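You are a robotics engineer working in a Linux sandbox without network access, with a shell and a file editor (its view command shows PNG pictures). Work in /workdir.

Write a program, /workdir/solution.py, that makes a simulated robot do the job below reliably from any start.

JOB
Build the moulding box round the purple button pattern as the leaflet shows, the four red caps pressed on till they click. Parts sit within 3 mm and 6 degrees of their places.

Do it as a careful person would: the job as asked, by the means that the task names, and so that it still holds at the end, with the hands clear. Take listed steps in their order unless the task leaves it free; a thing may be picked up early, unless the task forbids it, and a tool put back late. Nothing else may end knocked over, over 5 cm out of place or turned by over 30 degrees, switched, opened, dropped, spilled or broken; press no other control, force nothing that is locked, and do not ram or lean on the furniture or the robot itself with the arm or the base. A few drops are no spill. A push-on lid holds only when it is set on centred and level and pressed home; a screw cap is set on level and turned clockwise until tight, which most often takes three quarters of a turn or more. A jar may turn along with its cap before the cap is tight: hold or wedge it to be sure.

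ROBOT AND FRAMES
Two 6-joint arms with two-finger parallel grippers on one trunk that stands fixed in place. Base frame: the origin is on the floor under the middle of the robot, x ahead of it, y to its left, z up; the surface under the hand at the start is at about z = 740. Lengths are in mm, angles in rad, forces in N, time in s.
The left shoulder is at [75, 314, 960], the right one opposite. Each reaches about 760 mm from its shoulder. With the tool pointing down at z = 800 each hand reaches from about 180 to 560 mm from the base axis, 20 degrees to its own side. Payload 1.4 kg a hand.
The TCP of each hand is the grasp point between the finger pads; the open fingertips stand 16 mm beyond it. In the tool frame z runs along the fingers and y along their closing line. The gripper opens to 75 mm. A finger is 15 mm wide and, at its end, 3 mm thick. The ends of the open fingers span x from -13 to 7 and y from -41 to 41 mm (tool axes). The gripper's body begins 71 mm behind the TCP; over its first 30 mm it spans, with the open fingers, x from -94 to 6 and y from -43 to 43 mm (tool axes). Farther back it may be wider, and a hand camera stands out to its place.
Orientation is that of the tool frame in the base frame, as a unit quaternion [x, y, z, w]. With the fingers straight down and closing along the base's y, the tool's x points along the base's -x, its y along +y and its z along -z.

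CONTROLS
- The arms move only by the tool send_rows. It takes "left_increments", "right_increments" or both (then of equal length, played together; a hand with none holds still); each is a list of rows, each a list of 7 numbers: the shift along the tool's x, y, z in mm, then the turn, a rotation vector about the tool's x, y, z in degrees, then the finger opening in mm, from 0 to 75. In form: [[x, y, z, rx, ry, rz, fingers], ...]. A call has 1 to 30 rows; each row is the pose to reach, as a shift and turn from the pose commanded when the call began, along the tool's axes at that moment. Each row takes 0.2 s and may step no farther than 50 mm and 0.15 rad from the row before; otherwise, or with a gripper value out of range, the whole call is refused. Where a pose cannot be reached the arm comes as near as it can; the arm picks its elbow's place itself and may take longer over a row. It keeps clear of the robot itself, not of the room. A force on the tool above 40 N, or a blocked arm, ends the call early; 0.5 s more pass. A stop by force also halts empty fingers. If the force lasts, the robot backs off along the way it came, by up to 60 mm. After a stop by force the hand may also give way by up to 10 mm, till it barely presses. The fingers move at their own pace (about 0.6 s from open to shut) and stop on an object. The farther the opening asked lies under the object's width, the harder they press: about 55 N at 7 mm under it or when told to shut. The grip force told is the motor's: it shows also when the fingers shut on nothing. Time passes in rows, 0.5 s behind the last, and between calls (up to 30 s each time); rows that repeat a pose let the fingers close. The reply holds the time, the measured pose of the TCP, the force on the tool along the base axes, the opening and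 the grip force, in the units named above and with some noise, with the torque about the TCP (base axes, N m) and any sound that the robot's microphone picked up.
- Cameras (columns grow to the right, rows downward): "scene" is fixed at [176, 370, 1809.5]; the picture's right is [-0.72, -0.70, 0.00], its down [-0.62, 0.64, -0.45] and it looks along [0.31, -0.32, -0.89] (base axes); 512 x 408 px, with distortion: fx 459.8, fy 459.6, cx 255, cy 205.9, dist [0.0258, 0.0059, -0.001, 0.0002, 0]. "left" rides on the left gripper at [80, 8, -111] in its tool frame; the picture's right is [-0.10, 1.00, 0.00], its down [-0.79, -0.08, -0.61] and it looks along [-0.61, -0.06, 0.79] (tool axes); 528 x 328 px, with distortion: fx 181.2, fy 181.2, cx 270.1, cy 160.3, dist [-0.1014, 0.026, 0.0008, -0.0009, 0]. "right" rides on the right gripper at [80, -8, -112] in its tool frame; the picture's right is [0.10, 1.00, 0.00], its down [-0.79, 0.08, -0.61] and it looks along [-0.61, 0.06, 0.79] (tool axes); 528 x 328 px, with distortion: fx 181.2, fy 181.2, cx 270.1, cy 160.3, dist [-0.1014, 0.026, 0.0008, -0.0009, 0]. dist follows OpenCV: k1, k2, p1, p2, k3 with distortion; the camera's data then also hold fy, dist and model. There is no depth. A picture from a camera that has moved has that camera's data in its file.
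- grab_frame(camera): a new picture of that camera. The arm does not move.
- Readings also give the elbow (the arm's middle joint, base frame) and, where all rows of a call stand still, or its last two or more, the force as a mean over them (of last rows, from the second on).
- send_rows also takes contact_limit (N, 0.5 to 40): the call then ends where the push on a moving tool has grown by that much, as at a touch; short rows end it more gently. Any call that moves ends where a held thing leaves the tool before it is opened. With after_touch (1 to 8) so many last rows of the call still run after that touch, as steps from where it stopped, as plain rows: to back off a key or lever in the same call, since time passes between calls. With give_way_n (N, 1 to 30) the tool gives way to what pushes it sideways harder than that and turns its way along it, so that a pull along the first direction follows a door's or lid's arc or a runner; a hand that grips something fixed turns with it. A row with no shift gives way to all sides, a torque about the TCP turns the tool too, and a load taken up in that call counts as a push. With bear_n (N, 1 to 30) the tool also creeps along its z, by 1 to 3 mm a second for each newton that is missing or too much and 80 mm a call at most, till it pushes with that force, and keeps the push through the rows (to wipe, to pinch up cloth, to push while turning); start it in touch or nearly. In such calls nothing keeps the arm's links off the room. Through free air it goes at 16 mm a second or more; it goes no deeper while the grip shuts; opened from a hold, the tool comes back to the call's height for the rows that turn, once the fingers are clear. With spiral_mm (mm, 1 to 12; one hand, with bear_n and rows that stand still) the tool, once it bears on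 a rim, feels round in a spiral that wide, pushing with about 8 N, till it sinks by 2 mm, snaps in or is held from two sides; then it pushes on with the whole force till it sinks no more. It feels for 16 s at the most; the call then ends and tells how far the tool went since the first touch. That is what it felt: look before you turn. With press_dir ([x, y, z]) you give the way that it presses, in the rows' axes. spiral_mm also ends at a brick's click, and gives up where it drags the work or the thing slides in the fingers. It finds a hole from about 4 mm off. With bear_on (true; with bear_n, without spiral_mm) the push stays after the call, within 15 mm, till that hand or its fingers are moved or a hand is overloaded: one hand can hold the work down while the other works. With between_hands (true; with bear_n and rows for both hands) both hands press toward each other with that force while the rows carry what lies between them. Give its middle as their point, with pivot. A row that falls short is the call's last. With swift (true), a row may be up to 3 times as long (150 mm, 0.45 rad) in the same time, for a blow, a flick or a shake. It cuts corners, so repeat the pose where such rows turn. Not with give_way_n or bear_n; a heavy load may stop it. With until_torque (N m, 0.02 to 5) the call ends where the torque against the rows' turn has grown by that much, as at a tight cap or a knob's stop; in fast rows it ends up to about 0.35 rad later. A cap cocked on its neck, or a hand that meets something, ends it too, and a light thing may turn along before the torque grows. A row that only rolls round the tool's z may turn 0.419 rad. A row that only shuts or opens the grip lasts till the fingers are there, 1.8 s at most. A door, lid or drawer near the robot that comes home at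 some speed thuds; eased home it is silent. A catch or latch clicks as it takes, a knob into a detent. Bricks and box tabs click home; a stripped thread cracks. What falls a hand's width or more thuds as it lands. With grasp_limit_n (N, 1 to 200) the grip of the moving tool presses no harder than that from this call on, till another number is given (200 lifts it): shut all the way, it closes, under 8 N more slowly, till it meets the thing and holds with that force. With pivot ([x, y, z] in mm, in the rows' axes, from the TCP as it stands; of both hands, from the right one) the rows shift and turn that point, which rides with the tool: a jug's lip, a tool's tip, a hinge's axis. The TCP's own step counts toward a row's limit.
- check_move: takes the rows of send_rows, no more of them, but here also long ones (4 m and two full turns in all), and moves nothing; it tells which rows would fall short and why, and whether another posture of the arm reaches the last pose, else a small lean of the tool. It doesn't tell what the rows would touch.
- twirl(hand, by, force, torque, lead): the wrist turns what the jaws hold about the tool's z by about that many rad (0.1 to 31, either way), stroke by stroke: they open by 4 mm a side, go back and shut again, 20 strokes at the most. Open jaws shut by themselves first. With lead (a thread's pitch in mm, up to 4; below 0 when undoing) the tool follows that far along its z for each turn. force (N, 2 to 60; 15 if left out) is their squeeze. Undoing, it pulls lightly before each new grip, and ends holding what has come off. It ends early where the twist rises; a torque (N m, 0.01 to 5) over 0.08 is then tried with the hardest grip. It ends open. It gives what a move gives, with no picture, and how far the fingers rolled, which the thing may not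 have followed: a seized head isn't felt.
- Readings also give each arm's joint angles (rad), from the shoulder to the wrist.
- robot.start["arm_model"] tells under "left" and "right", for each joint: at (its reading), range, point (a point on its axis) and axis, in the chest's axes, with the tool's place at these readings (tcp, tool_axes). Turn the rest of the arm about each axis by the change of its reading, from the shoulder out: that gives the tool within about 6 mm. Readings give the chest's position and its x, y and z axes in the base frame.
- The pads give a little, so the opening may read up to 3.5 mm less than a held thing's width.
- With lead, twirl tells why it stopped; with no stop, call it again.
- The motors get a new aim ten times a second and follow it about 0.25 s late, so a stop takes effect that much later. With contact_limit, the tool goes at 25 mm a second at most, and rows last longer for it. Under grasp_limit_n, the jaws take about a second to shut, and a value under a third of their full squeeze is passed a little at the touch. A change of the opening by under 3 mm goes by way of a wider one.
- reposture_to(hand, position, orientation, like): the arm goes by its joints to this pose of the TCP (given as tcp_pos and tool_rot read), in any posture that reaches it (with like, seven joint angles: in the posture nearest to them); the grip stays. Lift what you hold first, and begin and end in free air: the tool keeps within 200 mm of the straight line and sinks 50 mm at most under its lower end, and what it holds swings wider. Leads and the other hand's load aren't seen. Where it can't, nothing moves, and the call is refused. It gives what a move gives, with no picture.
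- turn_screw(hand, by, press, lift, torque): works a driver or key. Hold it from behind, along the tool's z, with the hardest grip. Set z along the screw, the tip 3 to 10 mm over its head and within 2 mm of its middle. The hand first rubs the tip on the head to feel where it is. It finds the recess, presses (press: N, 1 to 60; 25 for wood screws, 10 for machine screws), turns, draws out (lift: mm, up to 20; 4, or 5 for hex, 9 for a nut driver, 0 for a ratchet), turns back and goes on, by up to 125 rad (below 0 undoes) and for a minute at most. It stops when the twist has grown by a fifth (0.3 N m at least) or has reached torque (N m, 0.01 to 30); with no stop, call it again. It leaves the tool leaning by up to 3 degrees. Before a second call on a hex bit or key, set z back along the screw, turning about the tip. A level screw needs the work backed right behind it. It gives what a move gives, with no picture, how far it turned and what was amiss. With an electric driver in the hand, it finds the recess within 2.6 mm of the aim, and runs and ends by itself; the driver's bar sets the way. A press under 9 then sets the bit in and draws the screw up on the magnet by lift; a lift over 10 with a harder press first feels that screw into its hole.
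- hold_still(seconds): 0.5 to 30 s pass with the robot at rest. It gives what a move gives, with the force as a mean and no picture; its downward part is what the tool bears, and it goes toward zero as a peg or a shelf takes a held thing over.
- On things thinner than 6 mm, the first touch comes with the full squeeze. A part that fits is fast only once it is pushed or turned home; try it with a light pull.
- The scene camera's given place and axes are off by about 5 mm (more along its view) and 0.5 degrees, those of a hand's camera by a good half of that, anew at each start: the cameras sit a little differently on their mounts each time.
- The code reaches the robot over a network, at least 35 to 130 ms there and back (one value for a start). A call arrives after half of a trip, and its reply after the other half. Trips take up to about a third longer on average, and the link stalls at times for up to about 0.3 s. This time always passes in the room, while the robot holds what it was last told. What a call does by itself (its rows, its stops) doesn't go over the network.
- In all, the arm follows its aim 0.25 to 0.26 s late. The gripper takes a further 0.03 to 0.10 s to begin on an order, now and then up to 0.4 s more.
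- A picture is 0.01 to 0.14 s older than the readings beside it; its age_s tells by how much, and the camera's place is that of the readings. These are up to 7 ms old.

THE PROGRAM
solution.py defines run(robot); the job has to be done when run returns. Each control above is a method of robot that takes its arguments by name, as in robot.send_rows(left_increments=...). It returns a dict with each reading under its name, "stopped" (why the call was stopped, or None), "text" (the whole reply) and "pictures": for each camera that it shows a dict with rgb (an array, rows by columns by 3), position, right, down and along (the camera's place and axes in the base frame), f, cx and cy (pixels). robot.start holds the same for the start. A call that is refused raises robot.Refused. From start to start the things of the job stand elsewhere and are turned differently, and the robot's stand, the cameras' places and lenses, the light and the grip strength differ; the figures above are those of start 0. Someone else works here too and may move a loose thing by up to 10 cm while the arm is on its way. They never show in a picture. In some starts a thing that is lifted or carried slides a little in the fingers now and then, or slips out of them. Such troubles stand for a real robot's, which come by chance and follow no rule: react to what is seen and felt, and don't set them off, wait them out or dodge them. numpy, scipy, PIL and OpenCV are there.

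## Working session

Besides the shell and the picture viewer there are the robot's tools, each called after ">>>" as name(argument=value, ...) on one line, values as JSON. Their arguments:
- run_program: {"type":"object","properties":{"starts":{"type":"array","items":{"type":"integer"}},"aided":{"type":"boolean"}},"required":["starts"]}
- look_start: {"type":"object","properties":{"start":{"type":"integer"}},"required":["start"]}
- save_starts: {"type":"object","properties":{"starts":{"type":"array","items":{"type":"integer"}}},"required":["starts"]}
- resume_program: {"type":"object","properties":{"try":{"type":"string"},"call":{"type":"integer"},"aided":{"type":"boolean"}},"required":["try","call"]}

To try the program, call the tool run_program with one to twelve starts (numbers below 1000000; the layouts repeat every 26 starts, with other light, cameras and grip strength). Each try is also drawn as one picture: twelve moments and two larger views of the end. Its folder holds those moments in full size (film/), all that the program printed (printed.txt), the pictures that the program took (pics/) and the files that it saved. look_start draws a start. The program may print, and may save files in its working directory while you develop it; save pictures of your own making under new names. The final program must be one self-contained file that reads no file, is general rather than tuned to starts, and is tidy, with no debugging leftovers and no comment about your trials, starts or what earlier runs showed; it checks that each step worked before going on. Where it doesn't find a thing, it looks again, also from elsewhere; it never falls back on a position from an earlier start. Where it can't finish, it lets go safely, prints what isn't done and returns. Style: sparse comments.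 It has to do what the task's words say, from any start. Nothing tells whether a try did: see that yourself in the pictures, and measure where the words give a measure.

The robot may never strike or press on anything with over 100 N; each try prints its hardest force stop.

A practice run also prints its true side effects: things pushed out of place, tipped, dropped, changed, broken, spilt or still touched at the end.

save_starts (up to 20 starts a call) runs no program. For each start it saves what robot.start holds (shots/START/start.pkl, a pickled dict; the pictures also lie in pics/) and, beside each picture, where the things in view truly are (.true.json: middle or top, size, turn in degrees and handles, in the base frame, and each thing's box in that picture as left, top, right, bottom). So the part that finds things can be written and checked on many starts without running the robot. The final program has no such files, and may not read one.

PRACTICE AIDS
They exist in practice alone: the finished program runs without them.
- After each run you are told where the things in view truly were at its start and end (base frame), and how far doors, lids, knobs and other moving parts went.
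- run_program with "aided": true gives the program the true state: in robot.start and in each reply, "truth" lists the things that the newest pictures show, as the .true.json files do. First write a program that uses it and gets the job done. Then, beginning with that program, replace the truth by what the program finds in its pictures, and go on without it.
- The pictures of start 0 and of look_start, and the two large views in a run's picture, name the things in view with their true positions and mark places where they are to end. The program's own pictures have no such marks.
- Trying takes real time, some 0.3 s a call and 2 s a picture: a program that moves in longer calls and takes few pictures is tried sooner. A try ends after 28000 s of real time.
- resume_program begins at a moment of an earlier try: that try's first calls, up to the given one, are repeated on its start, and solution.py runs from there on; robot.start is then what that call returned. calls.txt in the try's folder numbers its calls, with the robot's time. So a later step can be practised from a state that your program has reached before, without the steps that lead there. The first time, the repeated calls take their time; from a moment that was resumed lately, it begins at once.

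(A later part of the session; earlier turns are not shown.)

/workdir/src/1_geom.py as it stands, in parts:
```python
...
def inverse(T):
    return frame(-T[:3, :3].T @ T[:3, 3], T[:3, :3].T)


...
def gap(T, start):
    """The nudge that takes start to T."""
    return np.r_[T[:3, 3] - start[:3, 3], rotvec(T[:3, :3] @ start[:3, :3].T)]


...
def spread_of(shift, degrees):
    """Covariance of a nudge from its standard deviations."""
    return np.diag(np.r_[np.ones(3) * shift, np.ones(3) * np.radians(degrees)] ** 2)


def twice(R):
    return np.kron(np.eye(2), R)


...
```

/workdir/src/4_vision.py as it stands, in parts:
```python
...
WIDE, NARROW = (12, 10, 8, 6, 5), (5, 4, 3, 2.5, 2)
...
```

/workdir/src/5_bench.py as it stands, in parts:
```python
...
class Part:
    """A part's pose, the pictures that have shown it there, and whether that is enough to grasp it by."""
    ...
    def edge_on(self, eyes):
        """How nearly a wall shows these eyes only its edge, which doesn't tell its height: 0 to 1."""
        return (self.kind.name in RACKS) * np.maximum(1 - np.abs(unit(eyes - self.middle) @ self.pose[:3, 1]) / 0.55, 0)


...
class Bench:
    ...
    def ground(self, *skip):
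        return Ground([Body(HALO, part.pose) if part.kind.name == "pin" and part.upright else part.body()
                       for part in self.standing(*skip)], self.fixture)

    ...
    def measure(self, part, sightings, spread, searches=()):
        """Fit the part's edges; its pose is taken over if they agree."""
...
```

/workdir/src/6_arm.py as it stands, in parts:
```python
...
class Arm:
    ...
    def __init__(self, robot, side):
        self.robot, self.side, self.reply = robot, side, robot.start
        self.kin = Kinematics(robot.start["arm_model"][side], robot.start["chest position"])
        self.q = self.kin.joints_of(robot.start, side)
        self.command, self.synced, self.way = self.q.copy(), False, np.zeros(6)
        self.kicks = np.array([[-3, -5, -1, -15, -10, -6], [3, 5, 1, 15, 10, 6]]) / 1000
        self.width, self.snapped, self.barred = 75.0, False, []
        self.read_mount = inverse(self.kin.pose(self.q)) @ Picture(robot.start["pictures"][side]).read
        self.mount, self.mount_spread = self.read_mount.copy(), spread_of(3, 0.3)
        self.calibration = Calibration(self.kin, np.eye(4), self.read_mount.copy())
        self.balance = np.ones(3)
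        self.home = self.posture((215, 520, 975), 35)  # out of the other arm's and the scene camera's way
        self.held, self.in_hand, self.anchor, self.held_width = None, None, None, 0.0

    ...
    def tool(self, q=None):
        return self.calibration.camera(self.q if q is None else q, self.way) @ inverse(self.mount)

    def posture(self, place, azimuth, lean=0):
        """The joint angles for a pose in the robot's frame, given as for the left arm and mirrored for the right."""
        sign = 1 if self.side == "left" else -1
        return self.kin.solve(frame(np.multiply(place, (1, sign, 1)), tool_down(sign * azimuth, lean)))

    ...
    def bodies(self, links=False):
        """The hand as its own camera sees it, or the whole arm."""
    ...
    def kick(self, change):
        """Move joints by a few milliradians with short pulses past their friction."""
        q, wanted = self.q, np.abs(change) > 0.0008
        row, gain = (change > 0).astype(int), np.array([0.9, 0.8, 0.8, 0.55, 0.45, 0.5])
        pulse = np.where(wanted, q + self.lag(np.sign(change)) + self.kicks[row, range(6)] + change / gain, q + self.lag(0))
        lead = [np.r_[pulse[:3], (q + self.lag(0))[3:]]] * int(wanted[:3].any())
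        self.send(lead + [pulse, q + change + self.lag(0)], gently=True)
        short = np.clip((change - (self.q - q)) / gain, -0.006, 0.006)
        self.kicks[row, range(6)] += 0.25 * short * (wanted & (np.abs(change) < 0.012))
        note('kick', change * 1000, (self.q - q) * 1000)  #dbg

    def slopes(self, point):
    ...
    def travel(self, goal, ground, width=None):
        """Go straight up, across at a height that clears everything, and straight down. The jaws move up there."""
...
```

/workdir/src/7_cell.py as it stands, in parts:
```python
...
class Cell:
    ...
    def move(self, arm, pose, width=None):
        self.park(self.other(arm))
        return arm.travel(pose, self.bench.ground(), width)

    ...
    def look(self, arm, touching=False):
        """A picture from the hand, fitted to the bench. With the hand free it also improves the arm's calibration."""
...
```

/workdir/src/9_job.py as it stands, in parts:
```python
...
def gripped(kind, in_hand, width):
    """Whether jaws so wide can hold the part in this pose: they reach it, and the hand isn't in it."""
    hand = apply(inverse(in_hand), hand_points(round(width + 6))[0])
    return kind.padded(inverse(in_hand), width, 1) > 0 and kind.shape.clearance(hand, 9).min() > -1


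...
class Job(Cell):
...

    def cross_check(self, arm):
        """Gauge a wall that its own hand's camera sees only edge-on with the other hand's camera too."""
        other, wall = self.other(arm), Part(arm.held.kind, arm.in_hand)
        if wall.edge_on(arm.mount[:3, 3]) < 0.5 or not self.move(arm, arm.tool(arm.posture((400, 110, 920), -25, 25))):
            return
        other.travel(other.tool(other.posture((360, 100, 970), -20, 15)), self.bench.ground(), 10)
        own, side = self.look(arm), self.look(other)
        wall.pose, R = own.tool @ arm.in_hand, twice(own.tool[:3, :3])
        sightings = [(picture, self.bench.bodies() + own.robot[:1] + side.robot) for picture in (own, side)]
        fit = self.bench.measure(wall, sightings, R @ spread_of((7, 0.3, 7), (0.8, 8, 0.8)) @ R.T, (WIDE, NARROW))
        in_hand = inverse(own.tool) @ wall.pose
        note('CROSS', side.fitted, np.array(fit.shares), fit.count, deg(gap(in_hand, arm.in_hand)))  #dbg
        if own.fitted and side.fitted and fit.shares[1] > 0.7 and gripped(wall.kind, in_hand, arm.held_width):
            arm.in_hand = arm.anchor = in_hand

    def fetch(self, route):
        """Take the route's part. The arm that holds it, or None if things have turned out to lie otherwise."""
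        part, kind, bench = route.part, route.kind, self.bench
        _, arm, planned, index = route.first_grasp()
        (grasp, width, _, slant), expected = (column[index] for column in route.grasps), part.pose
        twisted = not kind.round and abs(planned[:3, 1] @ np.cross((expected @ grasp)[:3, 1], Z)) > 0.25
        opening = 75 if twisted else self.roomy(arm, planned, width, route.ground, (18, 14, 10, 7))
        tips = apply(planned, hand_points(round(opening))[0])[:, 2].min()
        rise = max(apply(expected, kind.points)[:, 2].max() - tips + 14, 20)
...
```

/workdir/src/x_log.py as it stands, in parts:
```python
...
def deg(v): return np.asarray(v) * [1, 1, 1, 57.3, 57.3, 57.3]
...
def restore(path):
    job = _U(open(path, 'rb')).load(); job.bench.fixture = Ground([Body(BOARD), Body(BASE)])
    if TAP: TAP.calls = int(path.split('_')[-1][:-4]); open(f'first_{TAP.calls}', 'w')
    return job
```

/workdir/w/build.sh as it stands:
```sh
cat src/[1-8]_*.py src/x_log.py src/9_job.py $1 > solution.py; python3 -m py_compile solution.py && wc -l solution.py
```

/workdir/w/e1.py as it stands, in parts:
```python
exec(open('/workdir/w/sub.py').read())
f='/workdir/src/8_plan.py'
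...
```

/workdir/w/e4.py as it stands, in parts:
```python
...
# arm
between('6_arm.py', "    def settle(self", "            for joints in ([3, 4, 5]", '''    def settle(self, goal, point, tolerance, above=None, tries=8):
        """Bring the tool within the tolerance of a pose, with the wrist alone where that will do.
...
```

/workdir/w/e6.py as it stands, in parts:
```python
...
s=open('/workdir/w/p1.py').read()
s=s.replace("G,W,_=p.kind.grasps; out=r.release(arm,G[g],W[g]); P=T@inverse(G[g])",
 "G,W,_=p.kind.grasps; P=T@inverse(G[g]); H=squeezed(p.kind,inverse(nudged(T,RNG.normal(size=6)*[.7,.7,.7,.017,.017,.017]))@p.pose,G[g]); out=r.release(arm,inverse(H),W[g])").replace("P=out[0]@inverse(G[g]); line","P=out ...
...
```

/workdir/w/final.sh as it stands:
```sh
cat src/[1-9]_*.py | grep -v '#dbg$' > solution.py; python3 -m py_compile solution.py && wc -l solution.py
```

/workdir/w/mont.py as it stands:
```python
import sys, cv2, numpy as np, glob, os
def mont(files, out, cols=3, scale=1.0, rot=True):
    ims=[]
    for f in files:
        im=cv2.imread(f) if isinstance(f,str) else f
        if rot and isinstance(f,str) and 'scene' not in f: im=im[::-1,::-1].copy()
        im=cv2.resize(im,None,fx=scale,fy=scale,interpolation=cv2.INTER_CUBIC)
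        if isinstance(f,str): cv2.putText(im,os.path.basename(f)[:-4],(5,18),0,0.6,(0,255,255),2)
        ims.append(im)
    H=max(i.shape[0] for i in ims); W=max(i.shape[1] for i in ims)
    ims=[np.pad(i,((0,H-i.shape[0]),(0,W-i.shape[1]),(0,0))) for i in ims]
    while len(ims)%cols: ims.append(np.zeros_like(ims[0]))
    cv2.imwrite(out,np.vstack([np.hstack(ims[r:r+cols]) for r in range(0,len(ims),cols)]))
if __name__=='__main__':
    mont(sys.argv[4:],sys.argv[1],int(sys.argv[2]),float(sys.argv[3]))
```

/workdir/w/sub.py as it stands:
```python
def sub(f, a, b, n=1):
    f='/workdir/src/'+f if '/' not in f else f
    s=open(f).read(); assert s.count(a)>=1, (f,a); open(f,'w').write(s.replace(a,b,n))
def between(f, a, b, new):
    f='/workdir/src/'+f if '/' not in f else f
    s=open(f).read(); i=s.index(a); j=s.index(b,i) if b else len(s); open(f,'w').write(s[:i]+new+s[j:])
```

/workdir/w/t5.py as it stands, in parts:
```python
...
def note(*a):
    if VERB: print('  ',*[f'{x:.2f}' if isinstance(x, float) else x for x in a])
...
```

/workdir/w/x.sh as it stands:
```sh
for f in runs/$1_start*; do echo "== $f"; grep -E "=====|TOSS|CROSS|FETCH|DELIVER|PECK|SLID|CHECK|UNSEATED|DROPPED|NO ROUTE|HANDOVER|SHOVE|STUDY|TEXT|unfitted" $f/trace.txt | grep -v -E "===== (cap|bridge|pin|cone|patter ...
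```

>>> run_program(starts=[295,301,309], aided=true)

```text
start 295: the program ran to its end; ended at 571 s after 456 calls; force stops 0; side effects: none; picture: runs/047_start295/film.png
truly, at the start (base frame, mm): purple button pattern middle [411.0, -294.0, 758.0], turned 154.0 degrees; green locating cone middle [580.0, 125.0, 759.0], turned 144.0 degrees; notched mould wall middle [595.0, 225.0, 773.0], turned -90.0 degrees; short mould wall middle [475.0, 225.0, 773.0], turned -90.0 degrees; green locating cone middle [462.0, -356.0, 759.0], turned 2.0 degrees; notched mould wall middle [655.0, 225.0, 773.0], turned -90.0 degrees; short mould wall middle [535.0, 225.0, 773.0], turned -90.0 degrees; grey sprue bridge middle [658.0, -356.0, 756.0], turned -175.0 degrees; yellow sprue pin middle [651.0, -191.0, 784.0], turned -64.0 degrees; red post cap middle [570.0, -252.0, 756.0], turned -55.0 degrees; red post cap middle [509.0, -382.0, 756.0], turned 144.0 degrees; red post cap middle [561.0, -201.0, 756.0], turned 161.0 degrees; red post cap middle [575.0, -353.0, 756.0], turned 169.0 degrees
truly, at the end (base frame, mm): purple button pattern middle [411.0, -294.0, 758.0], turned 154.0 degrees; green locating cone middle [580.0, 125.0, 759.0], turned 144.0 degrees; notched mould wall middle [617.0, -20.0, 793.0], turned -90.0 degrees; short mould wall middle [565.0, -88.0, 793.0], turned 180.0 degrees; green locating cone middle [462.0, -356.0, 759.0], turned 2.0 degrees; notched mould wall middle [513.0, -19.0, 793.0], turned -90.0 degrees; short mould wall middle [566.0, 49.0, 793.0], turned 0.0 degrees; grey sprue bridge middle [658.0, -356.0, 756.0], turned -174.0 degrees; yellow sprue pin middle [651.0, -191.0, 784.0], turned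 -64.0 degrees; red post cap middle [570.0, -252.0, 756.0], turned -55.0 degrees; red post cap middle [509.0, -382.0, 756.0], turned 144.0 degrees; red post cap middle [561.0, -201.0, 756.0], turned 161.0 degrees; red post cap middle [575.0, -353.0, 756.0], turned 169.0 degrees
Not done: pattern, cone, cone, cap, cap, cap, cap, bridge, pin
cpu 46 calls 456

start 301: the program ran to its end; ended at 392 s after 278 calls; force stops 0; side effects: none; picture: runs/047_start301/film.png
truly, at the start (base frame, mm): purple button pattern middle [286.0, 188.0, 758.0], turned -63.0 degrees; green locating cone middle [313.0, 39.0, 759.0], turned 147.0 degrees; notched mould wall middle [495.0, 275.0, 773.0], turned -90.0 degrees; short mould wall middle [375.0, 275.0, 773.0], turned -90.0 degrees; green locating cone middle [407.0, 165.0, 759.0], turned -157.0 degrees; notched mould wall middle [555.0, 275.0, 773.0], turned -90.0 degrees; short mould wall middle [435.0, 275.0, 773.0], turned -90.0 degrees; grey sprue bridge middle [295.0, -83.0, 759.0], turned 155.0 degrees; yellow sprue pin middle [520.0, -291.0, 784.0], turned -96.0 degrees; red post cap middle [413.0, -116.0, 756.0], turned -172.0 degrees; red post cap middle [468.0, -286.0, 756.0], turned 177.0 degrees; red post cap middle [441.0, -234.0, 756.0], turned 18.0 degrees; red post cap middle [481.0, -346.0, 753.0], turned -22.0 degrees
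truly, at the end (base frame, mm): purple button pattern middle [286.0, 188.0, 758.0], turned -63.0 degrees; green locating cone middle [313.0, 39.0, 759.0], turned 147.0 degrees; notched mould wall middle [517.0, 31.0, 793.0], turned 90.0 degrees; short mould wall middle [465.0, 98.0, 793.0], turned 180.0 degrees; green locating cone middle [407.0, 165.0, 759.0], turned -157.0 degrees; notched mould wall middle [413.0, 31.0, 793.0], turned 90.0 degrees; short mould wall middle [465.0, -38.0, 793.0], turned 180.0 degrees; grey sprue bridge middle [295.0, -83.0, 759.0], turned 155.0 degrees; yellow sprue pin middle [520.0, -291.0, 784.0], turned -96.0 degrees; red post cap middle [413.0, -116.0, 756.0], turned -172.0 degrees; red post cap middle [468.0, -286.0, 756.0], turned 177.0 degrees; red post cap middle [441.0, -234.0, 756.0], turned 18.0 degrees; red post cap middle [481.0, -346.0, 753.0], turned -22.0 degrees
Not done: pattern, cone, cone, cap, cap, cap, cap, bridge, pin
cpu 34 calls 278

start 309: the program ran to its end; ended at 1122 s after 859 calls; force stops 0; side effects: none; picture: runs/047_start309/film.png
truly, at the start (base frame, mm): purple button pattern middle [385.0, -32.0, 758.0], turned -135.0 degrees; green locating cone middle [505.0, 219.0, 759.0], turned 126.0 degrees; notched mould wall middle [595.0, 225.0, 773.0], turned -90.0 degrees; short mould wall middle [475.0, 225.0, 773.0], turned -90.0 degrees; green locating cone middle [577.0, -152.0, 759.0], turned -17.0 degrees; notched mould wall middle [655.0, 225.0, 773.0], turned -90.0 degrees; short mould wall middle [535.0, 225.0, 773.0], turned -90.0 degrees; grey sprue bridge middle [501.0, -313.0, 759.0], turned -106.0 degrees; yellow sprue pin middle [451.0, -151.0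, 784.0], turned -178.0 degrees; red post cap middle [559.0, -194.0, 756.0], turned -102.0 degrees; red post cap middle [608.0, -380.0, 756.0], turned 91.0 degrees; red post cap middle [463.0, -203.0, 756.0], turned 2.0 degrees; red post cap middle [415.0, -423.0, 747.0], turned -53.0 degrees
truly, at the end (base frame, mm): purple button pattern middle [385.0, -32.0, 758.0], turned -135.0 degrees; green locating cone middle [516.0, 216.0, 759.0], turned 138.0 degrees; notched mould wall middle [618.0, -20.0, 793.0], turned -90.0 degrees; short mould wall middle [566.0, -88.0, 793.0], turned 0.0 degrees; green locating cone middle [577.0, -152.0, 759.0], turned -18.0 degrees; notched mould wall middle [514.0, -20.0, 793.0], turned -90.0 degrees; short mould wall middle [567.0, 48.0, 793.0], turned 0.0 degrees; grey sprue bridge middle [501.0, -313.0, 759.0], turned -106.0 degrees; yellow sprue pin middle [451.0, -151.0, 784.0], turned -178.0 degrees; red post cap middle [559.0, -194.0, 756.0], turned -102.0 degrees; red post cap middle [608.0, -380.0, 756.0], turned 91.0 degrees; red post cap middle [463.0, -203.0, 756.0], turned 2.0 degrees; red post cap middle [415.0, -423.0, 747.0], turned -53.0 degrees
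Not done: pattern, cone, cone, cap, cap, cap, cap, bridge, pin
cpu 58 calls 859
```

```bash
cd /workdir; sh w/x.sh 047 90 | grep -v "notched" | cut -c1-135
```

```text
== runs/047_start295
[50 78s] DELIVER True [52.  0. 36.] tilt 0.00 lean 46.67 depth 32.00
    pecks 1  -3.94]
[99 131s] DELIVER True [-52.   0.  36.] tilt 0.00 lean 30.08 depth 32.00
    pecks 1  -6.56]
[127 159s] ===== short wall
[127 159s] FETCH short wall left 0.85 [-89.89 244.86  23.97] lean 47.98 opening 24.00 rise 27.03
[143 180s] TOSS fake short wall 9.26 -7.74
[143 180s] DELIVER True [ -0.  -68.   44.1] tilt 2.00 lean 40.64 depth 24.02
[163 213s] CROSS True [1.   0.93] 133 [13.71  0.55  3.53 -0.35  7.8   0.6 ]
[163 213s] CROSS error 1.01 [ 0.62  0.11 -0.76 -0.02  0.08  0.22]
[163 213s] DELIVER False [-90. 185.   0.] tilt 0.00 lean 48.43 depth 11.80
    pecks 1  -6.1
[199 252s] FETCH short wall right 0.60 [-89.77 183.92  23.68] lean 48.05 opening 24.00 rise 27.42
[216 282s] DELIVER True [  0. -68.  36.] tilt 0.00 lean 47.51 depth 32.00
    pecks 1  -6.57]
[249 319s] CHECK short wall 0.96 0.98 47 [ 0.06 -0.19  0.53] [ 0.05 -0.02 -0.19  0.4   0.35  0.  ] [2.06 1.96 1.8 ]
[252 324s] CHECK short wall 0.99 0.95 122 [ 0.39 -0.31  0.34] [ 0.39 -0.01 -0.31  0.33  0.09  0.01] [2.06 1.94 1.95]
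[252 324s] ===== short wall
[252 324s] FETCH short wall left 0.35 [-29.82 244.94  23.68] lean 30.03 opening 24.00 rise 26.85
[268 348s] TOSS fake short wall 7.85 -0.00
[268 348s] DELIVER True [ 0. 68. 28.] tilt 0.00 lean 30.86 depth 40.00
    pecks 6  7.02] 6.51] 5.63] 6.52] 6.16] 4.97]
[365 462s] CROSS True [0.78 1.  ] 173 [ 3.8  -0.18  6.41 -0.38 -0.01  0.33]
[365 462s] CROSS error 1.59 [ 0.34 -1.02 -0.08  1.14 -0.19  0.1 ]
[365 462s] DELIVER False [-90. 245.   0.] tilt 0.00 lean 30.68 depth 11.80
    pecks 2  -0.3 -0.01]
[417 519s] FETCH short wall left 0.35 [-90.4  243.06  23.72] lean 42.01 opening 24.00 rise 27.20
[428 529s] DELIVER True [ 0. 68. 36.] tilt 0.00 lean 41.77 depth 32.00
    pecks 1  -1.66]
[451 558s] CHECK short wall 1.00 0.98 56 [ 0.58 -0.1   1.19] [-0.02 -0.57 -0.1  -1.15 -0.22  0.21] [2.1  1.95 1.53]
[454 563s] CHECK short wall 0.88 0.99 136 [ 0.44 -0.08  0.14] [ 0.37 -0.24 -0.08 -0.14  0.03  0.01] [1.98 1.87 1.86]
== runs/047_start301
[48 77s] DELIVER True [52.  0. 20.] tilt 0.00 lean 29.76 depth 48.00
    pecks 1  -7.45]
[93 142s] DELIVER True [-52.  -0.  20.] tilt 0.00 lean 0.70 depth 48.00
    pecks 1  -8.51]
[124 182s] ===== short wall
[124 182s] FETCH short wall left 0.00 [-29.79 244.95  23.87] lean 23.95 opening 24.00 rise 33.64
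[138 203s] TOSS fake short wall 5.09 1.82
[138 203s] DELIVER True [  0. -68.  28.] tilt 0.00 lean 25.14 depth 40.00
    pecks 1  0.82]
[159 229s] CHECK short wall 0.91 0.87 70 [ 1.62 -0.32  4.23] [-0.12 -1.61 -0.32 -4.23  0.22 -0.14] [1.9  1.76 1.64]
[162 234s] CHECK short wall 0.89 0.97 138 [0.14 0.06 0.95] [ 0.11 -0.09  0.06 -0.21  0.69 -0.62] [1.98 1.86 1.84]
[162 234s] ===== short wall
[162 234s] FETCH short wall left 0.00 [-89.76 244.93  24.13] lean 6.03 opening 24.00 rise 32.56
[173 248s] TOSS fake short wall 9.39 7.58
[173 248s] DELIVER True [ 0. 68. 20.] tilt 0.00 lean 13.70 depth 48.00
    pecks 1  9.39]
[211 297s] CROSS True [0.38 1.  ] 149 [-3.62 -0.01 10.36  0.02 -8.12 -0.01]
[211 297s] CROSS error 0.96 [ 0.28 -0.01  0.19  0.02 -0.54 -0.01]
[211 297s] DELIVER False [-30. 245.   0.] tilt 0.00 lean 5.60 depth 11.80
    pecks 1  -8.26]
[238 329s] FETCH short wall left 0.00 [-28.91 245.51  23.68] lean 2.73 opening 24.00 rise 32.60
[251 351s] DELIVER True [ 0. 68. 20.] tilt 0.00 lean 0.76 depth 48.00
    pecks 1  -7.
[272 377s] CHECK short wall 1.00 0.91 81 [ 1.13 -0.67  3.07] [-0.1  -1.13 -0.67 -3.01  0.58 -0.14] [2.03 1.91 1.91]
[275 383s] CHECK short wall 0.84 0.96 164 [ 0.62 -0.13  1.39] [-0.41 -0.47 -0.13 -1.01  0.71 -0.64] [1.92 1.82 1.82]
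== runs/047_start309
[49 78s] DELIVER True [52.  0. 36.] tilt 0.00 lean 46.56 depth 32.00
    pecks 1  -0.89]
[81 116s] DELIVER True [-52.   0.  36.] tilt 0.00 lean 30.02 depth 32.00
    pecks 1  -7.99]
[99 136s] ===== short wall
[99 136s] FETCH short wall left 1.10 [-89.96 244.88  23.82] lean 48.00 opening 24.00 rise 27.01
[111 154s] TOSS fake short wall 4.49 -2.64
[111 154s] DELIVER True [ -0.  -68.   36.1] tilt 2.00 lean 45.61 depth 32.00
    pecks 3  1.44] 3.22] 1.92]
[177 228s] CHECK short wall 1.00 0.97 36 [ 0.15 -0.67  0.48] [-0.01  0.15 -0.67 -0.3   0.38  0.06] [2.09 1.97 1.58]
[180 234s] CHECK short wall 0.99 0.95 102 [ 0.52 -0.03  0.42] [ 0.48  0.19 -0.03 -0.33  0.25 -0.02] [2.06 1.93 1.91]
[180 234s] ===== short wall
[180 234s] FETCH short wall left 0.35 [-29.87 244.99  23.63] lean 30.04 opening 24.00 rise 26.85
[192 249s] TOSS fake short wall 9.97 1.95
[192 249s] DELIVER True [ 0. 68. 28.] tilt 0.00 lean 32.27 depth 40.00
    pecks 4  7.95] 7.87] 7.62] 7.08]
[374 476s] CROSS True [0.86 0.92] 166 [ 2.52  0.03  8.59 -0.67 -2.8   0.25]
[374 476s] CROSS error 1.87 [-0.22 -0.02 -0.59 -0.2  -0.96  0.72]
[374 476s] DELIVER False [-90. 245.   0.] tilt 0.00 lean 29.36 depth 11.80
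    pecks 1  0.31]
[421 543s] CROSS True [0.92 0.96] 157 [-0.08  0.15 -0.09 -0.41 -0.29  0.38]
[421 543s] CROSS error 2.20 [-0.35 -0.14 -0.44 -0.29 -1.13  1.05]
[421 543s] DELIVER False [-30. 245.   0.] tilt 0.00 lean 29.19 depth 11.80
[438 575s] CROSS True [0.87 0.96] 160 [-0.04  0.07 -0.49 -0.2  -0.35  0.1 ]
[438 575s] CROSS error 2.59 [-0.43 -0.15 -0.64 -0.3  -1.34  1.1 ]
[438 575s] DELIVER False [-30. 275.   0.] tilt 0.00 lean 28.97 depth 11.80
    pecks 3  -0.97] 0.04] -0.73]
[543 713s] CROSS True [0.9  0.91] 162 [ 0.17  0.07 -0.05 -0.31 -0.02  0.09]
[543 713s] CROSS error 2.41 [-0.35 -0.17 -0.39 -0.27 -1.37  1.07]
[543 713s] DELIVER False [-30. 200.   0.] tilt 0.00 lean 28.95 depth 11.80
    pecks 1  -2.39]
[570 750s] FETCH short wall left 0.35 [-29.51 198.69  23.68] lean 47.97 opening 24.00 rise 27.00
[582 763s] DELIVER True [ 0. 68. 36.] tilt 0.00 lean 47.53 depth 32.00
    pecks 2  0.19] -0.78]
[662 867s] CROSS True [0.91 0.97] 151 [-0.42  0.18 -0.65 -0.18 -0.6   1.34]
[662 867s] CROSS error 2.18 [-0.18 -0.69 -0.96  0.42 -0.59  0.6 ]
[662 867s] DELIVER False [-90. 260.   0.] tilt 0.00 lean 46.94 depth 11.80
[679 900s] CROSS True [0.9  0.96] 152 [ 0.07  0.2   0.12 -0.3  -0.11  0.26]
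[679 900s] CROSS error 2.62 [-0.14 -0.7  -0.97  0.27 -0.76  0.99]
[679 900s] DELIVER False [-30. 260.   0.] tilt 0.00 lean 46.78 depth 11.80
    pecks 4  -0.12] 0.03] 0.47] 0.1
[775 1020s] CROSS True [0.91 0.93] 153 [ 0.12  0.17  0.28 -0.34  0.15  0.15]
[775 1020s] CROSS error 2.30 [ 0.05 -0.69 -0.72  0.21 -0.48  1.06]
[775 1020s] DELIVER False [-90. 185.   0.] tilt 0.00 lean 47.05 depth 11.80
    pecks 1  -8.23]
[804 1054s] FETCH short wall left 1.10 [-89.77 182.53  23.69] lean 24.00 opening 24.00 rise 27.03
[815 1065s] DELIVER True [ 0.  68.  36.1] tilt 2.00 lean 24.02 depth 31.98
    pecks 1  -3.54]
[854 1109s] CHECK short wall 0.93 0.87 54 [1.33 0.39 2.97] [-0.04 -1.33  0.39 -2.97  0.16  0.05] [1.91 1.81 1.63]
[857 1114s] CHECK short wall 0.90 1.00 122 [ 0.75 -0.14  0.45] [ 0.64 -0.38 -0.14 -0.24  0.29 -0.24] [2.02 1.9  1.9 ]
```

```bash
cd /workdir; python3 - <<'EOF'
exec(open('/workdir/w/sub.py').read())
between('9_job.py','''    def cross_check(self, arm):''','''    def fetch(self, route):''','''    def cross_check(self, arm):
        """Let the other hand's camera tell how far a wall has slid that its own hand's camera sees only edge-on."""
        other, wall = self.other(arm), Part(arm.held.kind, arm.anchor)
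        if wall.edge_on(arm.mount[:3, 3]) < 0.5 or not self.move(arm, arm.tool(arm.posture((400, 110, 920), -25, 25))):
            return
        other.travel(other.tool(other.posture((360, 100, 970), -20, 15)), self.bench.ground(), 10)
        own, side = self.look(arm), self.look(other)
        wall.pose, R = own.tool @ arm.anchor, twice(own.tool[:3, :3])
        others = self.bench.bodies() + own.robot[:1] + side.robot
        fit = self.bench.measure(wall, [(side, others)], R @ spread_of((7, 0.02, 7), (0.02, 8, 0.02)) @ R.T, (WIDE, NARROW))
        in_hand = inverse(own.tool) @ wall.pose
        note('CROSS', side.fitted, fit.quality, fit.count, deg(gap(in_hand, arm.anchor)))  #dbg
        if own.fitted and side.fitted and fit.quality > 0.7 and gripped(wall.kind, in_hand, arm.held_width):
            arm.in_hand = arm.anchor = in_hand

''')
EOF
awk -F'[][ ]' '$2>=578 && $2<=655' runs/047_start309/trace.txt | grep -v -E "look|wide" | cut -c1-130
```

```text
[579 761s] shut 0.58 4.90 6.00
[580 761s] gauge 0.62 0.91 91 [ 0.07 -0.14 -0.02 -0.11 -0.4  -0.02]
[582 763s] gauge 0.78 0.73 89 [-0.47 -0.1   0.14 -0.05  0.09 -1.02]
[582 763s] DELIVER True [ 0. 68. 36.] tilt 0.00 lean 47.53 depth 32.00
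[586 773s] gauge 0.80 0.62 96 [ 0.01 -0.54  0.32 -0.93 -0.18 -1.03]
[588 775s] gauge 0.84 0.83 95 [ 0.17 -0.03 -0.06  0.1  -0.1  -0.18]
[588 775s] ALIGN [ 2.71 -4.69  5.88 -1.75 -1.06 -1.2 ]
[588 775s] settle [ 2.71 -4.69  5.88 -1.74 -1.06 -1.19]
[589 777s] settle [ 0.41 -0.94  3.43 -1.19 -0.53 -0.17]
[590 778s] kick [ 0.    0.    0.   -3.5  -3.19 -0.73] [ -0.41   0.37  -0.08 -33.11  -4.81   0.21]
[590 778s] settle [-5.31  3.66 -0.75 -0.25  0.58 -0.  ]
[591 780s] settle [-0.21  0.37  1.15 -0.92 -0.45  0.  ]
[592 781s] kick [ 0.    0.    0.    1.41  0.89 -0.33] [-1.26  0.31 -0.72  1.56  1.29  0.48]
[592 781s] settle [-0.2  -0.12  1.19 -0.98 -0.48 -0.08]
[593 781s] gauge 0.73 0.71 71 [-0.27 -0.65  0.17 -1.01 -0.03 -0.97]
[593 781s] ALIGN [ 0.6   1.58  0.5   0.12 -0.6   0.78]
[593 781s] settle [ 0.6   1.58  0.5   0.12 -0.59  0.78]
[594 782s] kick [ 0.    0.    0.    0.85 11.23  8.78] [ 0.01 -0.55  1.05  3.61 14.    8.25]
[594 782s] settle [ 0.51 -1.01  0.52 -0.18 -0.47 -0.03]
[595 784s] kick [ 0.    0.    0.   -3.69 -2.41  1.69] [ -1.15   0.31  -0.37 -30.19  -0.95   2.14]
[595 784s] settle [-4.73  2.39 -3.3   0.59  0.55 -0.08]
[596 786s] settle [ 0.07 -0.58  0.16 -0.02 -0.42 -0.07]
[597 787s] kick [ 0.    0.    0.   -1.18 -2.15  0.45] [  0.21  -0.38   0.95 -25.63  -1.89   0.41]
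[597 787s] settle [-3.96  2.39 -2.88  0.59  0.41  0.  ]
[598 789s] settle [-0.19 -0.08 -0.29  0.11 -0.37 -0.02]
[599 789s] gauge 0.73 0.76 71 [-0.24 -0.58  0.12 -1.07  0.02 -0.84]
[599 789s] ALIGN [-0.17  0.45 -0.4   0.21 -0.43 -0.1 ]
[600 791s] PECK 0 0 0 read [ 0.8  -0.92  0.19]
[603 794s] gauge 0.85 0.82 88 [ 0.21 -0.03 -0.03  0.21 -0.04 -0.1 ]
[603 794s] FEEL [ 1.62  0.38 -0.28  1.14  0.07  0.73] read [1.47 0.55 0.16]
[606 797s] gauge 0.67 0.93 69 [ 0.07 -0.01 -0.    0.31 -0.04  0.14]
[606 797s] ALIGN [ 3.42  1.92 -0.97 -0.44 -1.07  0.06]
[606 797s] settle [ 3.42  1.92 -0.97 -0.44 -1.07  0.06]
[607 799s] settle [ 0.52  0.94 -1.83 -0.8  -0.3  -0.  ]
[608 800s] kick [  0.     0.     9.7  -12.4    4.11  -3.72] [  0.88   0.52   5.29 -41.64   7.68  -4.34]
[608 800s] settle [-6.32  3.19 -5.83 -0.38  1.26 -0.13]
[609 801s] kick [ 0.    0.    0.   17.46 -3.17  0.19] [-0.19 -0.12 -0.03 26.24  0.08 -0.27]
[609 801s] settle [-1.96  0.43 -2.43 -0.95  0.38 -0.12]
[610 802s] kick [ 0.    0.    0.    4.92 -3.22  0.66] [ 1.01  0.   -0.07  1.6  -2.08 -0.29]
[610 802s] settle [-1.48  0.75 -2.15 -0.92  0.29 -0.02]
[611 803s] kick [ 0.    0.    6.34  0.41 -0.59  0.62] [ 0.06  0.22 -0.02  0.06  0.62  0.45]
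[611 803s] settle [-1.51  0.68 -2.12 -0.93  0.3  -0.06]
[612 805s] kick [ 0.    0.    6.17  0.48 -1.12  0.24] [ 0.   -0.39  3.39 -0.38 -0.51 -0.28]
[612 805s] settle [-0.82  0.34 -0.99 -0.95  0.25 -0.03]
[613 806s] kick [ 0.    0.    0.    2.19 -0.65  0.5 ] [ 0.73  0.31 -0.08  5.03  0.34  0.42]
[613 806s] settle [ 0.09 -0.13 -0.27 -1.06  0.08 -0.04]
[614 806s] gauge 0.77 0.77 71 [-0.29 -0.65  0.18 -1.05 -0.01 -0.99]
[614 806s] ALIGN [ 0.49  1.03 -0.86  0.27  0.02  1.1 ]
[614 806s] settle [ 0.49  1.03 -0.86  0.27  0.02  1.09]
[615 807s] kick [ 0.    0.    0.    1.53 11.19 16.66] [ 0.41 -0.22  0.25  6.59 11.5  18.82]
[615 807s] settle [ 0.97 -0.5  -0.41  0.46  0.   -0.03]
[616 808s] kick [ 0.    0.    0.   -5.33  0.11 -1.08] [  0.5   -0.13   0.25 -28.65   0.89  -0.32]
[616 808s] settle [-3.83  2.35 -4.1   1.02  0.99 -0.03]
[617 810s] kick [ 0.    0.    0.   21.62 -0.42 -0.9 ] [-0.44  0.19 -0.44 30.92 -0.19  0.12]
[617 810s] settle [ 1.32 -0.88 -0.15  0.37 -0.07 -0.05]
[618 811s] kick [ 0.    0.    0.   -7.51 -0.56 -0.92] [ -0.58  -0.52   0.72 -35.87  -1.52  -0.58]
[618 811s] settle [-4.63  2.99 -4.72  1.17  1.13  0.03]
[619 813s] settle [ 0.77 -0.51 -0.61  0.47  0.03 -0.  ]
[620 814s] kick [ 0.    0.    0.   -4.34 -0.16 -0.2 ] [ -0.58   0.12  -0.15 -31.67  -0.32   0.21]
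[620 814s] settle [-4.64  2.83 -4.75  1.16  1.1   0.01]
[621 816s] settle [ 0.12 -0.24 -1.07  0.52  0.15  0.01]
[622 816s] gauge 0.77 0.76 70 [-0.27 -0.64  0.18 -1.06 -0.01 -0.95]
[622 816s] ALIGN [ 0.04 -0.11 -1.31  0.54  0.13 -0.04]
[623 818s] PECK 0 0.80 0 read [ 0.58 -0.92 -0.78]
[626 821s] gauge 0.69 0.66 58 [-0.26 -0.56  0.17 -1.07 -0.07 -0.8 ]
[626 821s] FEEL [ 0.98 -1.31 -0.76 -0.43 -0.46  0.09] read [ 1.13 -0.55 -0.47]
[629 824s] gauge 0.61 0.82 89 [ 0.13 -0.06  0.07  0.43 -0.08 -0.08]
[629 824s] ALIGN [ 0.99 -1.13  2.34 -1.8  -0.59 -0.78]
[629 824s] settle [ 0.99 -1.13  2.34 -1.79 -0.59 -0.78]
[630 826s] settle [ 1.78  4.24  3.53 -0.63 -0.6   0.2 ]
[631 828s] kick [-10.   -11.78  11.77 -11.6   -6.38  -2.79] [-12.72 -15.4    9.98 -32.02 -10.16  -3.26]
[631 828s] settle [-4.57  1.78 -5.24  0.25  0.21  0.  ]
[632 829s] kick [ 0.    0.    0.   12.17 -3.16  3.23] [-0.22  0.05 -0.16 22.92 -0.35  1.65]
[632 829s] settle [-0.75 -0.46 -2.32 -0.15 -0.56 -0.05]
[633 830s] kick [ 0.    0.    0.    1.45 -3.26  1.96] [-1.62  0.06  0.36  5.18 -1.46  3.34]
[633 830s] settle [-0.03 -1.4  -1.44 -0.1  -0.79 -0.2 ]
[634 831s] kick [ 0.    0.    0.   -1.   -5.82  0.77] [  0.7   -0.34  -0.28 -22.01 -11.98  -0.43]
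[634 831s] settle [-2.94  3.2  -4.03  0.78 -0.26  0.31]
[635 832s] kick [0.   0.   0.   9.4  6.46 0.94] [ 0.55 -0.05 -0.02 15.07  6.5   0.45]
[635 832s] settle [-0.87  0.7  -2.43  0.28 -0.64  0.06]
[636 833s] kick [0.   0.   0.   2.57 0.93 0.42] [-0.66  0.33 -0.65  1.04  1.42 -0.35]
[636 833s] settle [-0.92  0.26 -2.43  0.2  -0.64  0.  ]
[637 834s] kick [ 0.    0.    0.    2.36 -0.94  0.89] [-0.18 -0.04 -0.02  2.4  -1.32  0.28]
[637 834s] settle [-0.42  0.23 -2.07  0.2  -0.75  0.04]
[638 834s] gauge 0.76 0.72 68 [-0.28 -0.58  0.11 -1.12 -0.01 -0.93]
[638 834s] ALIGN [-0.97 -0.62 -2.92  1.66 -0.85  0.66]
[638 834s] settle [-0.97 -0.62 -2.92  1.65 -0.84  0.66]
[639 836s] settle [-1.44 -3.42  1.07  0.49 -0.26 -0.18]
[640 838s] kick [10.2   0.    0.   -2.28 10.39 -0.12] [ 10.6    0.55  -0.91 -24.16  14.56   0.08]
[640 838s] settle [-3.93  1.77 -2.48  0.45  0.84 -0.13]
[641 839s] kick [ 0.    0.    0.   21.19 -3.08 -0.41] [ 0.8  -0.78 -0.03 30.22 -2.33  0.14]
[641 839s] settle [ 1.52 -0.59  1.24 -0.11 -0.23 -0.01]
[642 840s] kick [ 0.    0.    0.   -8.06  1.1  -1.35] [ -0.61   0.18   0.21 -34.79   1.78  -5.08]
[642 840s] settle [-4.53  2.35 -3.19  0.4   0.99  0.08]
[643 841s] kick [ 0.    0.    0.   12.71 -1.09  3.07] [ 0.04  0.47 -0.25 18.87  0.15  2.04]
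[643 841s] settle [-1.52  0.56 -0.8   0.08  0.38  0.01]
[644 842s] kick [ 0.    0.    0.    4.06 -1.21  1.38] [ 0.41 -0.39 -0.03  2.04 -1.99  1.23]
[644 842s] settle [-1.    0.85 -0.56  0.15  0.27  0.05]
[645 843s] kick [0.   0.   0.   3.   1.01 0.21] [-0.16  0.11 -0.09 -0.21  0.56 -0.3 ]
[645 843s] settle [-1.09  0.72 -0.6   0.12  0.29  0.04]
[646 844s] kick [0.   0.   0.   3.13 0.35 0.51] [ 0.69 -0.06  0.11  5.42 -0.32  0.02]
[646 844s] settle [0.03 0.41 0.15 0.01 0.09 0.07]
[647 844s] gauge 0.76 0.73 71 [-0.29 -0.66  0.14 -1.02 -0.03 -0.97]
[647 844s] ALIGN [ 0.64  1.64  1.37 -0.02  0.14  0.18]
[647 844s] settle [ 0.64  1.64  1.37 -0.02  0.14  0.18]
[648 845s] kick [ 0.    0.    0.   -0.79  7.76 -3.03] [ 0.47 -0.29  0.25 -0.07  7.14 -0.98]
[648 845s] settle [ 0.33  0.44  1.06 -0.32  0.27 -0.04]
[649 846s] kick [ 0.    0.    0.   -1.21  1.89 -2.66] [  0.03  -0.04  -0.19 -28.88   3.36  -2.56]
[649 846s] settle [-4.74  2.68 -2.86  0.08  1.32 -0.08]
[650 848s] settle [ 0.75 -0.81  1.26 -0.62  0.21 -0.11]
[651 850s] kick [ 0.    0.    0.   -4.8  -1.75 -0.8 ] [  0.32   0.04  -0.04 -32.91  -4.75  -0.3 ]
[651 850s] settle [-4.45  3.68 -2.8   0.25  1.25  0.1 ]
[652 852s] settle [ 0.37  0.46  1.   -0.38  0.27  0.05]
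[653 853s] kick [ 0.    0.    0.   -1.16  2.58 -1.16] [  0.29  -0.07  -0.59 -27.34   4.95  -0.39]
[653 853s] settle [-4.55  2.48 -2.89  0.01  1.3  -0.12]
[654 855s] settle [ 0.28 -0.48  0.81 -0.6   0.36 -0.16]
[655 856s] kick [ 0.    0.    0.   -2.23 -1.96 -1.74] [ -0.7    0.39  -1.03 -29.52  -2.42  -3.54]
[655 856s] settle [-4.75  2.77 -3.06 -0.02  1.32  0.05]
```

```bash
cd /workdir; export OMP_NUM_THREADS=1; python3 - <<'EOF'
exec(open('/workdir/w/dev.py').read())
import re
for d in sorted(glob.glob('/workdir/runs/04[12567]*')):
    fs=sorted(glob.glob(d+'/state_*'),key=lambda f:int(f.split('_')[-1][:-4]))
    j=restore(fs[-1]); t=open(d+'/trace.txt').read()
    pecks=[s.count('PECK') for s in t.split('===== ') if s.startswith('short')]
    print(d[-12:],*[(a.kicks*1000).round().astype(int).ravel() for a in j.arms],pecks)
EOF
```

```text
041_start262 [ -3  -5  -2 -12 -13  -7   3   5   1  13  11   6] [ -3  -5  -1 -17 -14  -9   3   5   0   9  10  10] [1, 1]
041_start263 [ -3  -5  -1 -21 -13  -8   3   5   5  13   9  10] [ -3  -5  -1 -12  -7  -6   3   5   1   5   7   6] [1, 1]
041_start264 [ -3  -5  -1 -12  -8  -3   3   5   0   1   9   1] [ -3  -5  -1 -18 -10  -6   3   5   1  13  11   5] [1, 2]
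041_start265 [ -3  -5  -1 -13 -18  -6   3   5   0   7  13   3] [ -3  -5  -1 -22 -10  -4   3   5   0  12  13   4] [1, 2]
041_start268 [ -3  -5  -3 -12  -8  -9   3   5   3   8   8   4] [ -3  -5  -2 -28 -12  -5   3   5  -1  14  19   7] [1, 1]
041_start269 [ -3  -6  -1 -13 -11  -5   3   5  -2  11  15   4] [ -3  -5   4 -19  -6  -7   3   5  -5  11   8   9] [1, 3]
041_start270 [ -3  -5  -1 -15 -14  -7   3   5  -1  13  12   4] [ -3  -5  -2 -22  -7  -7   3   4   1  12  18   7] [1, 1]
041_start273 [ -3  -5  -1 -17 -12  -4   3   5   2  13  14   5] [ -3  -6  -2 -19 -17 -10   3   4  -2   3  16   8] [1, 1]
041_start274 [ -3  -5   0 -17 -14  -6   3   4   1  16  11   5] [ -2  -5  -6 -18  -8  -9   3   5   4   6  12   7] [2, 1]
041_start275 [ -3  -5  -1 -11 -10  -5   3   5   1   8   7   5] [ -3  -5  -1 -11  -9  -5   3   5   1  12   9   3] [1, 1]
042_start260 [ -3  -7  -1 -10  -9  -3   3   5   0   1   9   4] [ -3  -5  -1 -17  -7  -6   3   5   0   9  13   6] [1, 1]
042_start261 [ -3  -5  -2 -21 -15  -4   3   7   5  13  17   5] [ -3  -5  -1 -20  -8 -10   3   5   1  13  11   9] [1, 1]
042_start266 [ -3  -5  -1 -23 -10 -11   3   5  -1  18  10  11] [ -3  -5  -2 -22  -8  -6   3   5   1  13  10   5] [1, 1]
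042_start276 [ -3  -5  -1 -20 -10  -8   3   5   1  16  12   9] [ -3  -5  -1 -17  -8 -10   3   5   0   6  17   9] [1, 1]
042_start277 [ -3  -6  -1 -16 -12  -7   3   5   6  20   6   8] [ -3  -5  -1 -17  -9  -5   3   5   1   9  13   3] [1, 1]
042_start278 [ -3  -5  -1 -22 -13  -5   3   5   4  11  13   8] [ -3  -5  -6 -26  -9  -5   3   5  -2   6  11   5] [3, 1]
042_start280 [ -3  -5  -5 -13  -6  -9   3   5   0  17   8  11] [ -3  -5  -1 -19 -15 -10   3   5   0  12  13   9] [1, 1]
042_start283 [-3 -5 -3 -8 -6 -8  3  5  2  5 11 13] [ -3  -5  -5 -25 -16  -6   3   5   1   9  20   5] [5, 5]
042_start284 [ -3  -5  -4 -11  -9 -10   3   5   0   5  10   8] [-3 -5  0 -1 -7 -7  3  5 -1  7 13  7] [1, 1]
042_start285 [ -3  -5   0 -25  -6 -10   3   5   1  16   8  11] [ -3  -5  -1 -29  -3 -10   3   5   1   5   8   8] [1, 1]
045_start286 [ -3  -4  -1 -14  -9  -1   4   5   1  -2  10   1] [ -3  -5  -1 -15 -10  -6   3   5   1  15  10   6] [2, 7]
045_start290 [ -3  -5  -1 -20  -9  -4   3   5   2   3   9   3] [ -3  -5  -1 -15 -10  -6   3   5   1  15  10   6] [3, 2]
045_start295 [ -3  -6  -1 -20 -17  -5   3   5   1  10  16   5] [ -3  -5  -1 -14  -9  -8   3   5   0  15  10   6] [21, 21]
045_start298 [ -3  -6  -2 -43  -8  -5   3   5   4  15  14   8] [ -3  -5  -1 -15 -10  -6   3   5   1  15  10   6] [1, 1]
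045_start301 [  -3   -3   -1 -209  -11   -9    3    5    2   10   31   21] [ -3  -5  -1 -15 -10  -6   3   5   1  15  10   6] [8, 2]
045_start309 [ -3  -4   1 -15  -3  -6   3   4   1   5   7   7] [ -3  -5   0 -17 -15  -5   3   5   1   8  15   5] [30, 22]
046_start286 [-3 -5 -1 -9 -7 -5  3  5  1  5  8  4] [ -3  -5  -1 -15 -10  -6   3   5   1  15  10   6] [3, 1]
046_start290 [ -5  -4   1 -13  -8  -5   4   3   1   7  12   3] [ -3  -5  -1 -15 -10  -6   3   5   1  15  10   6] [3, 1]
046_start298 [ -3  -5  -1 -28 -10  -7   3   5   2  13  11  10] [ -3  -5  -1 -15 -10  -6   3   5   1  15  10   6] [1, 9]
046_start304 [ -4  -6  -2 -27  -9  -5   3   5   2  14  13   7] [ -3  -5  -1 -19 -10  -6   3   5   1  14   8   5] [1, 1]
047_start295 [ -3  -7  -3 -23 -14  -6   3   5  -1   9  16   6] [ -2  -5  -1 -18  -8  -8   5   5   1  15   8   6] [2, 9]
047_start301 [ -3  -2  -2 -14 -10  -2   3   5   2  11  13   5] [ -3  -5  -1 -15 -10  -6   3   5   1  15  10   6] [1, 3]
047_start309 [  -9   -5   -4 -101   -9   -5    3    5    3    3    8    3] [ -3  -5  -1 -15 -10  -6   3   5   1  15  10   6] [3, 17]
```

```bash
cd /workdir; python3 - <<'EOF'
exec(open('/workdir/w/sub.py').read())
sub('6_arm.py','''        self.kicks = np.array([[-3, -5, -1, -15, -10, -6], [3, 5, 1, 15, 10, 6]]) / 1000
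        self.width, self.snapped, self.barred = 75.0, False, []
''','''        self.kicks, self.width, self.snapped, self.barred = KICKS.copy(), 75.0, False, []
''')
sub('6_arm.py','''GIVE = ''','''KICKS = np.array([[-3, -5, -1, -15, -10, -6], [3, 5, 1, 15, 10, 6]]) / 1000
GIVE = ''')
sub('6_arm.py','''(np.abs(change) < 0.012))
''','''(np.abs(change) < 0.012))
        self.kicks = np.clip(self.kicks, KICKS - 0.014, KICKS + 0.014)  # a blocked joint would wind them up
''')
EOF
sh w/final.sh; cat > w/lint.py <<'EOF'
import ast,re,collections
s=open('/workdir/solution.py').read(); t=ast.parse(s)
words=collections.Counter(re.findall(r'\w+',s))
names={n.name for n in ast.walk(t) if isinstance(n,(ast.FunctionDef,ast.ClassDef))}|{n.id for n in ast.walk(t) if isinstance(n,ast.Name)}|{n.attr for n in ast.walk(t) if isinstance(n,ast.Attribute) and isinstance(n.ctx,ast.Store)}
print('once:',sorted(n for n in names if words[n]==1))
print('long:',[i+1 for i,l in enumerate(s.splitlines()) if len(l)>128])
print('debug:',re.findall(r'\b(note|keep|checkpoint|pickle|traceback|open|truth)\(',s), 'truth' in s)
for f in ast.walk(t):
    if isinstance(f,ast.FunctionDef):
        st={n.id for n in ast.walk(f) if isinstance(n,ast.Name) and isinstance(n.ctx,ast.Store)}|{a.arg for a in f.args.args}; ld={n.id for n in ast.walk(f) if isinstance(n,ast.Name) and isinstance(n.ctx,ast.Load)}
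        if st-ld-{'_','self'}: print('unused',f.name,st-ld-{'_','self'})
EOF
python3 w/lint.py; rm -rf w/src_048; cp -r src w/src_048; cp solution.py w/solution_048.py; md5sum solution.py
```

```text
2523 solution.py
once: ['run', 'setattr', 'staticmethod', 'tuple', 'vars']
long: []
debug: [] False
446109fbcaf656c76d5c8c71e885582b  solution.py
```

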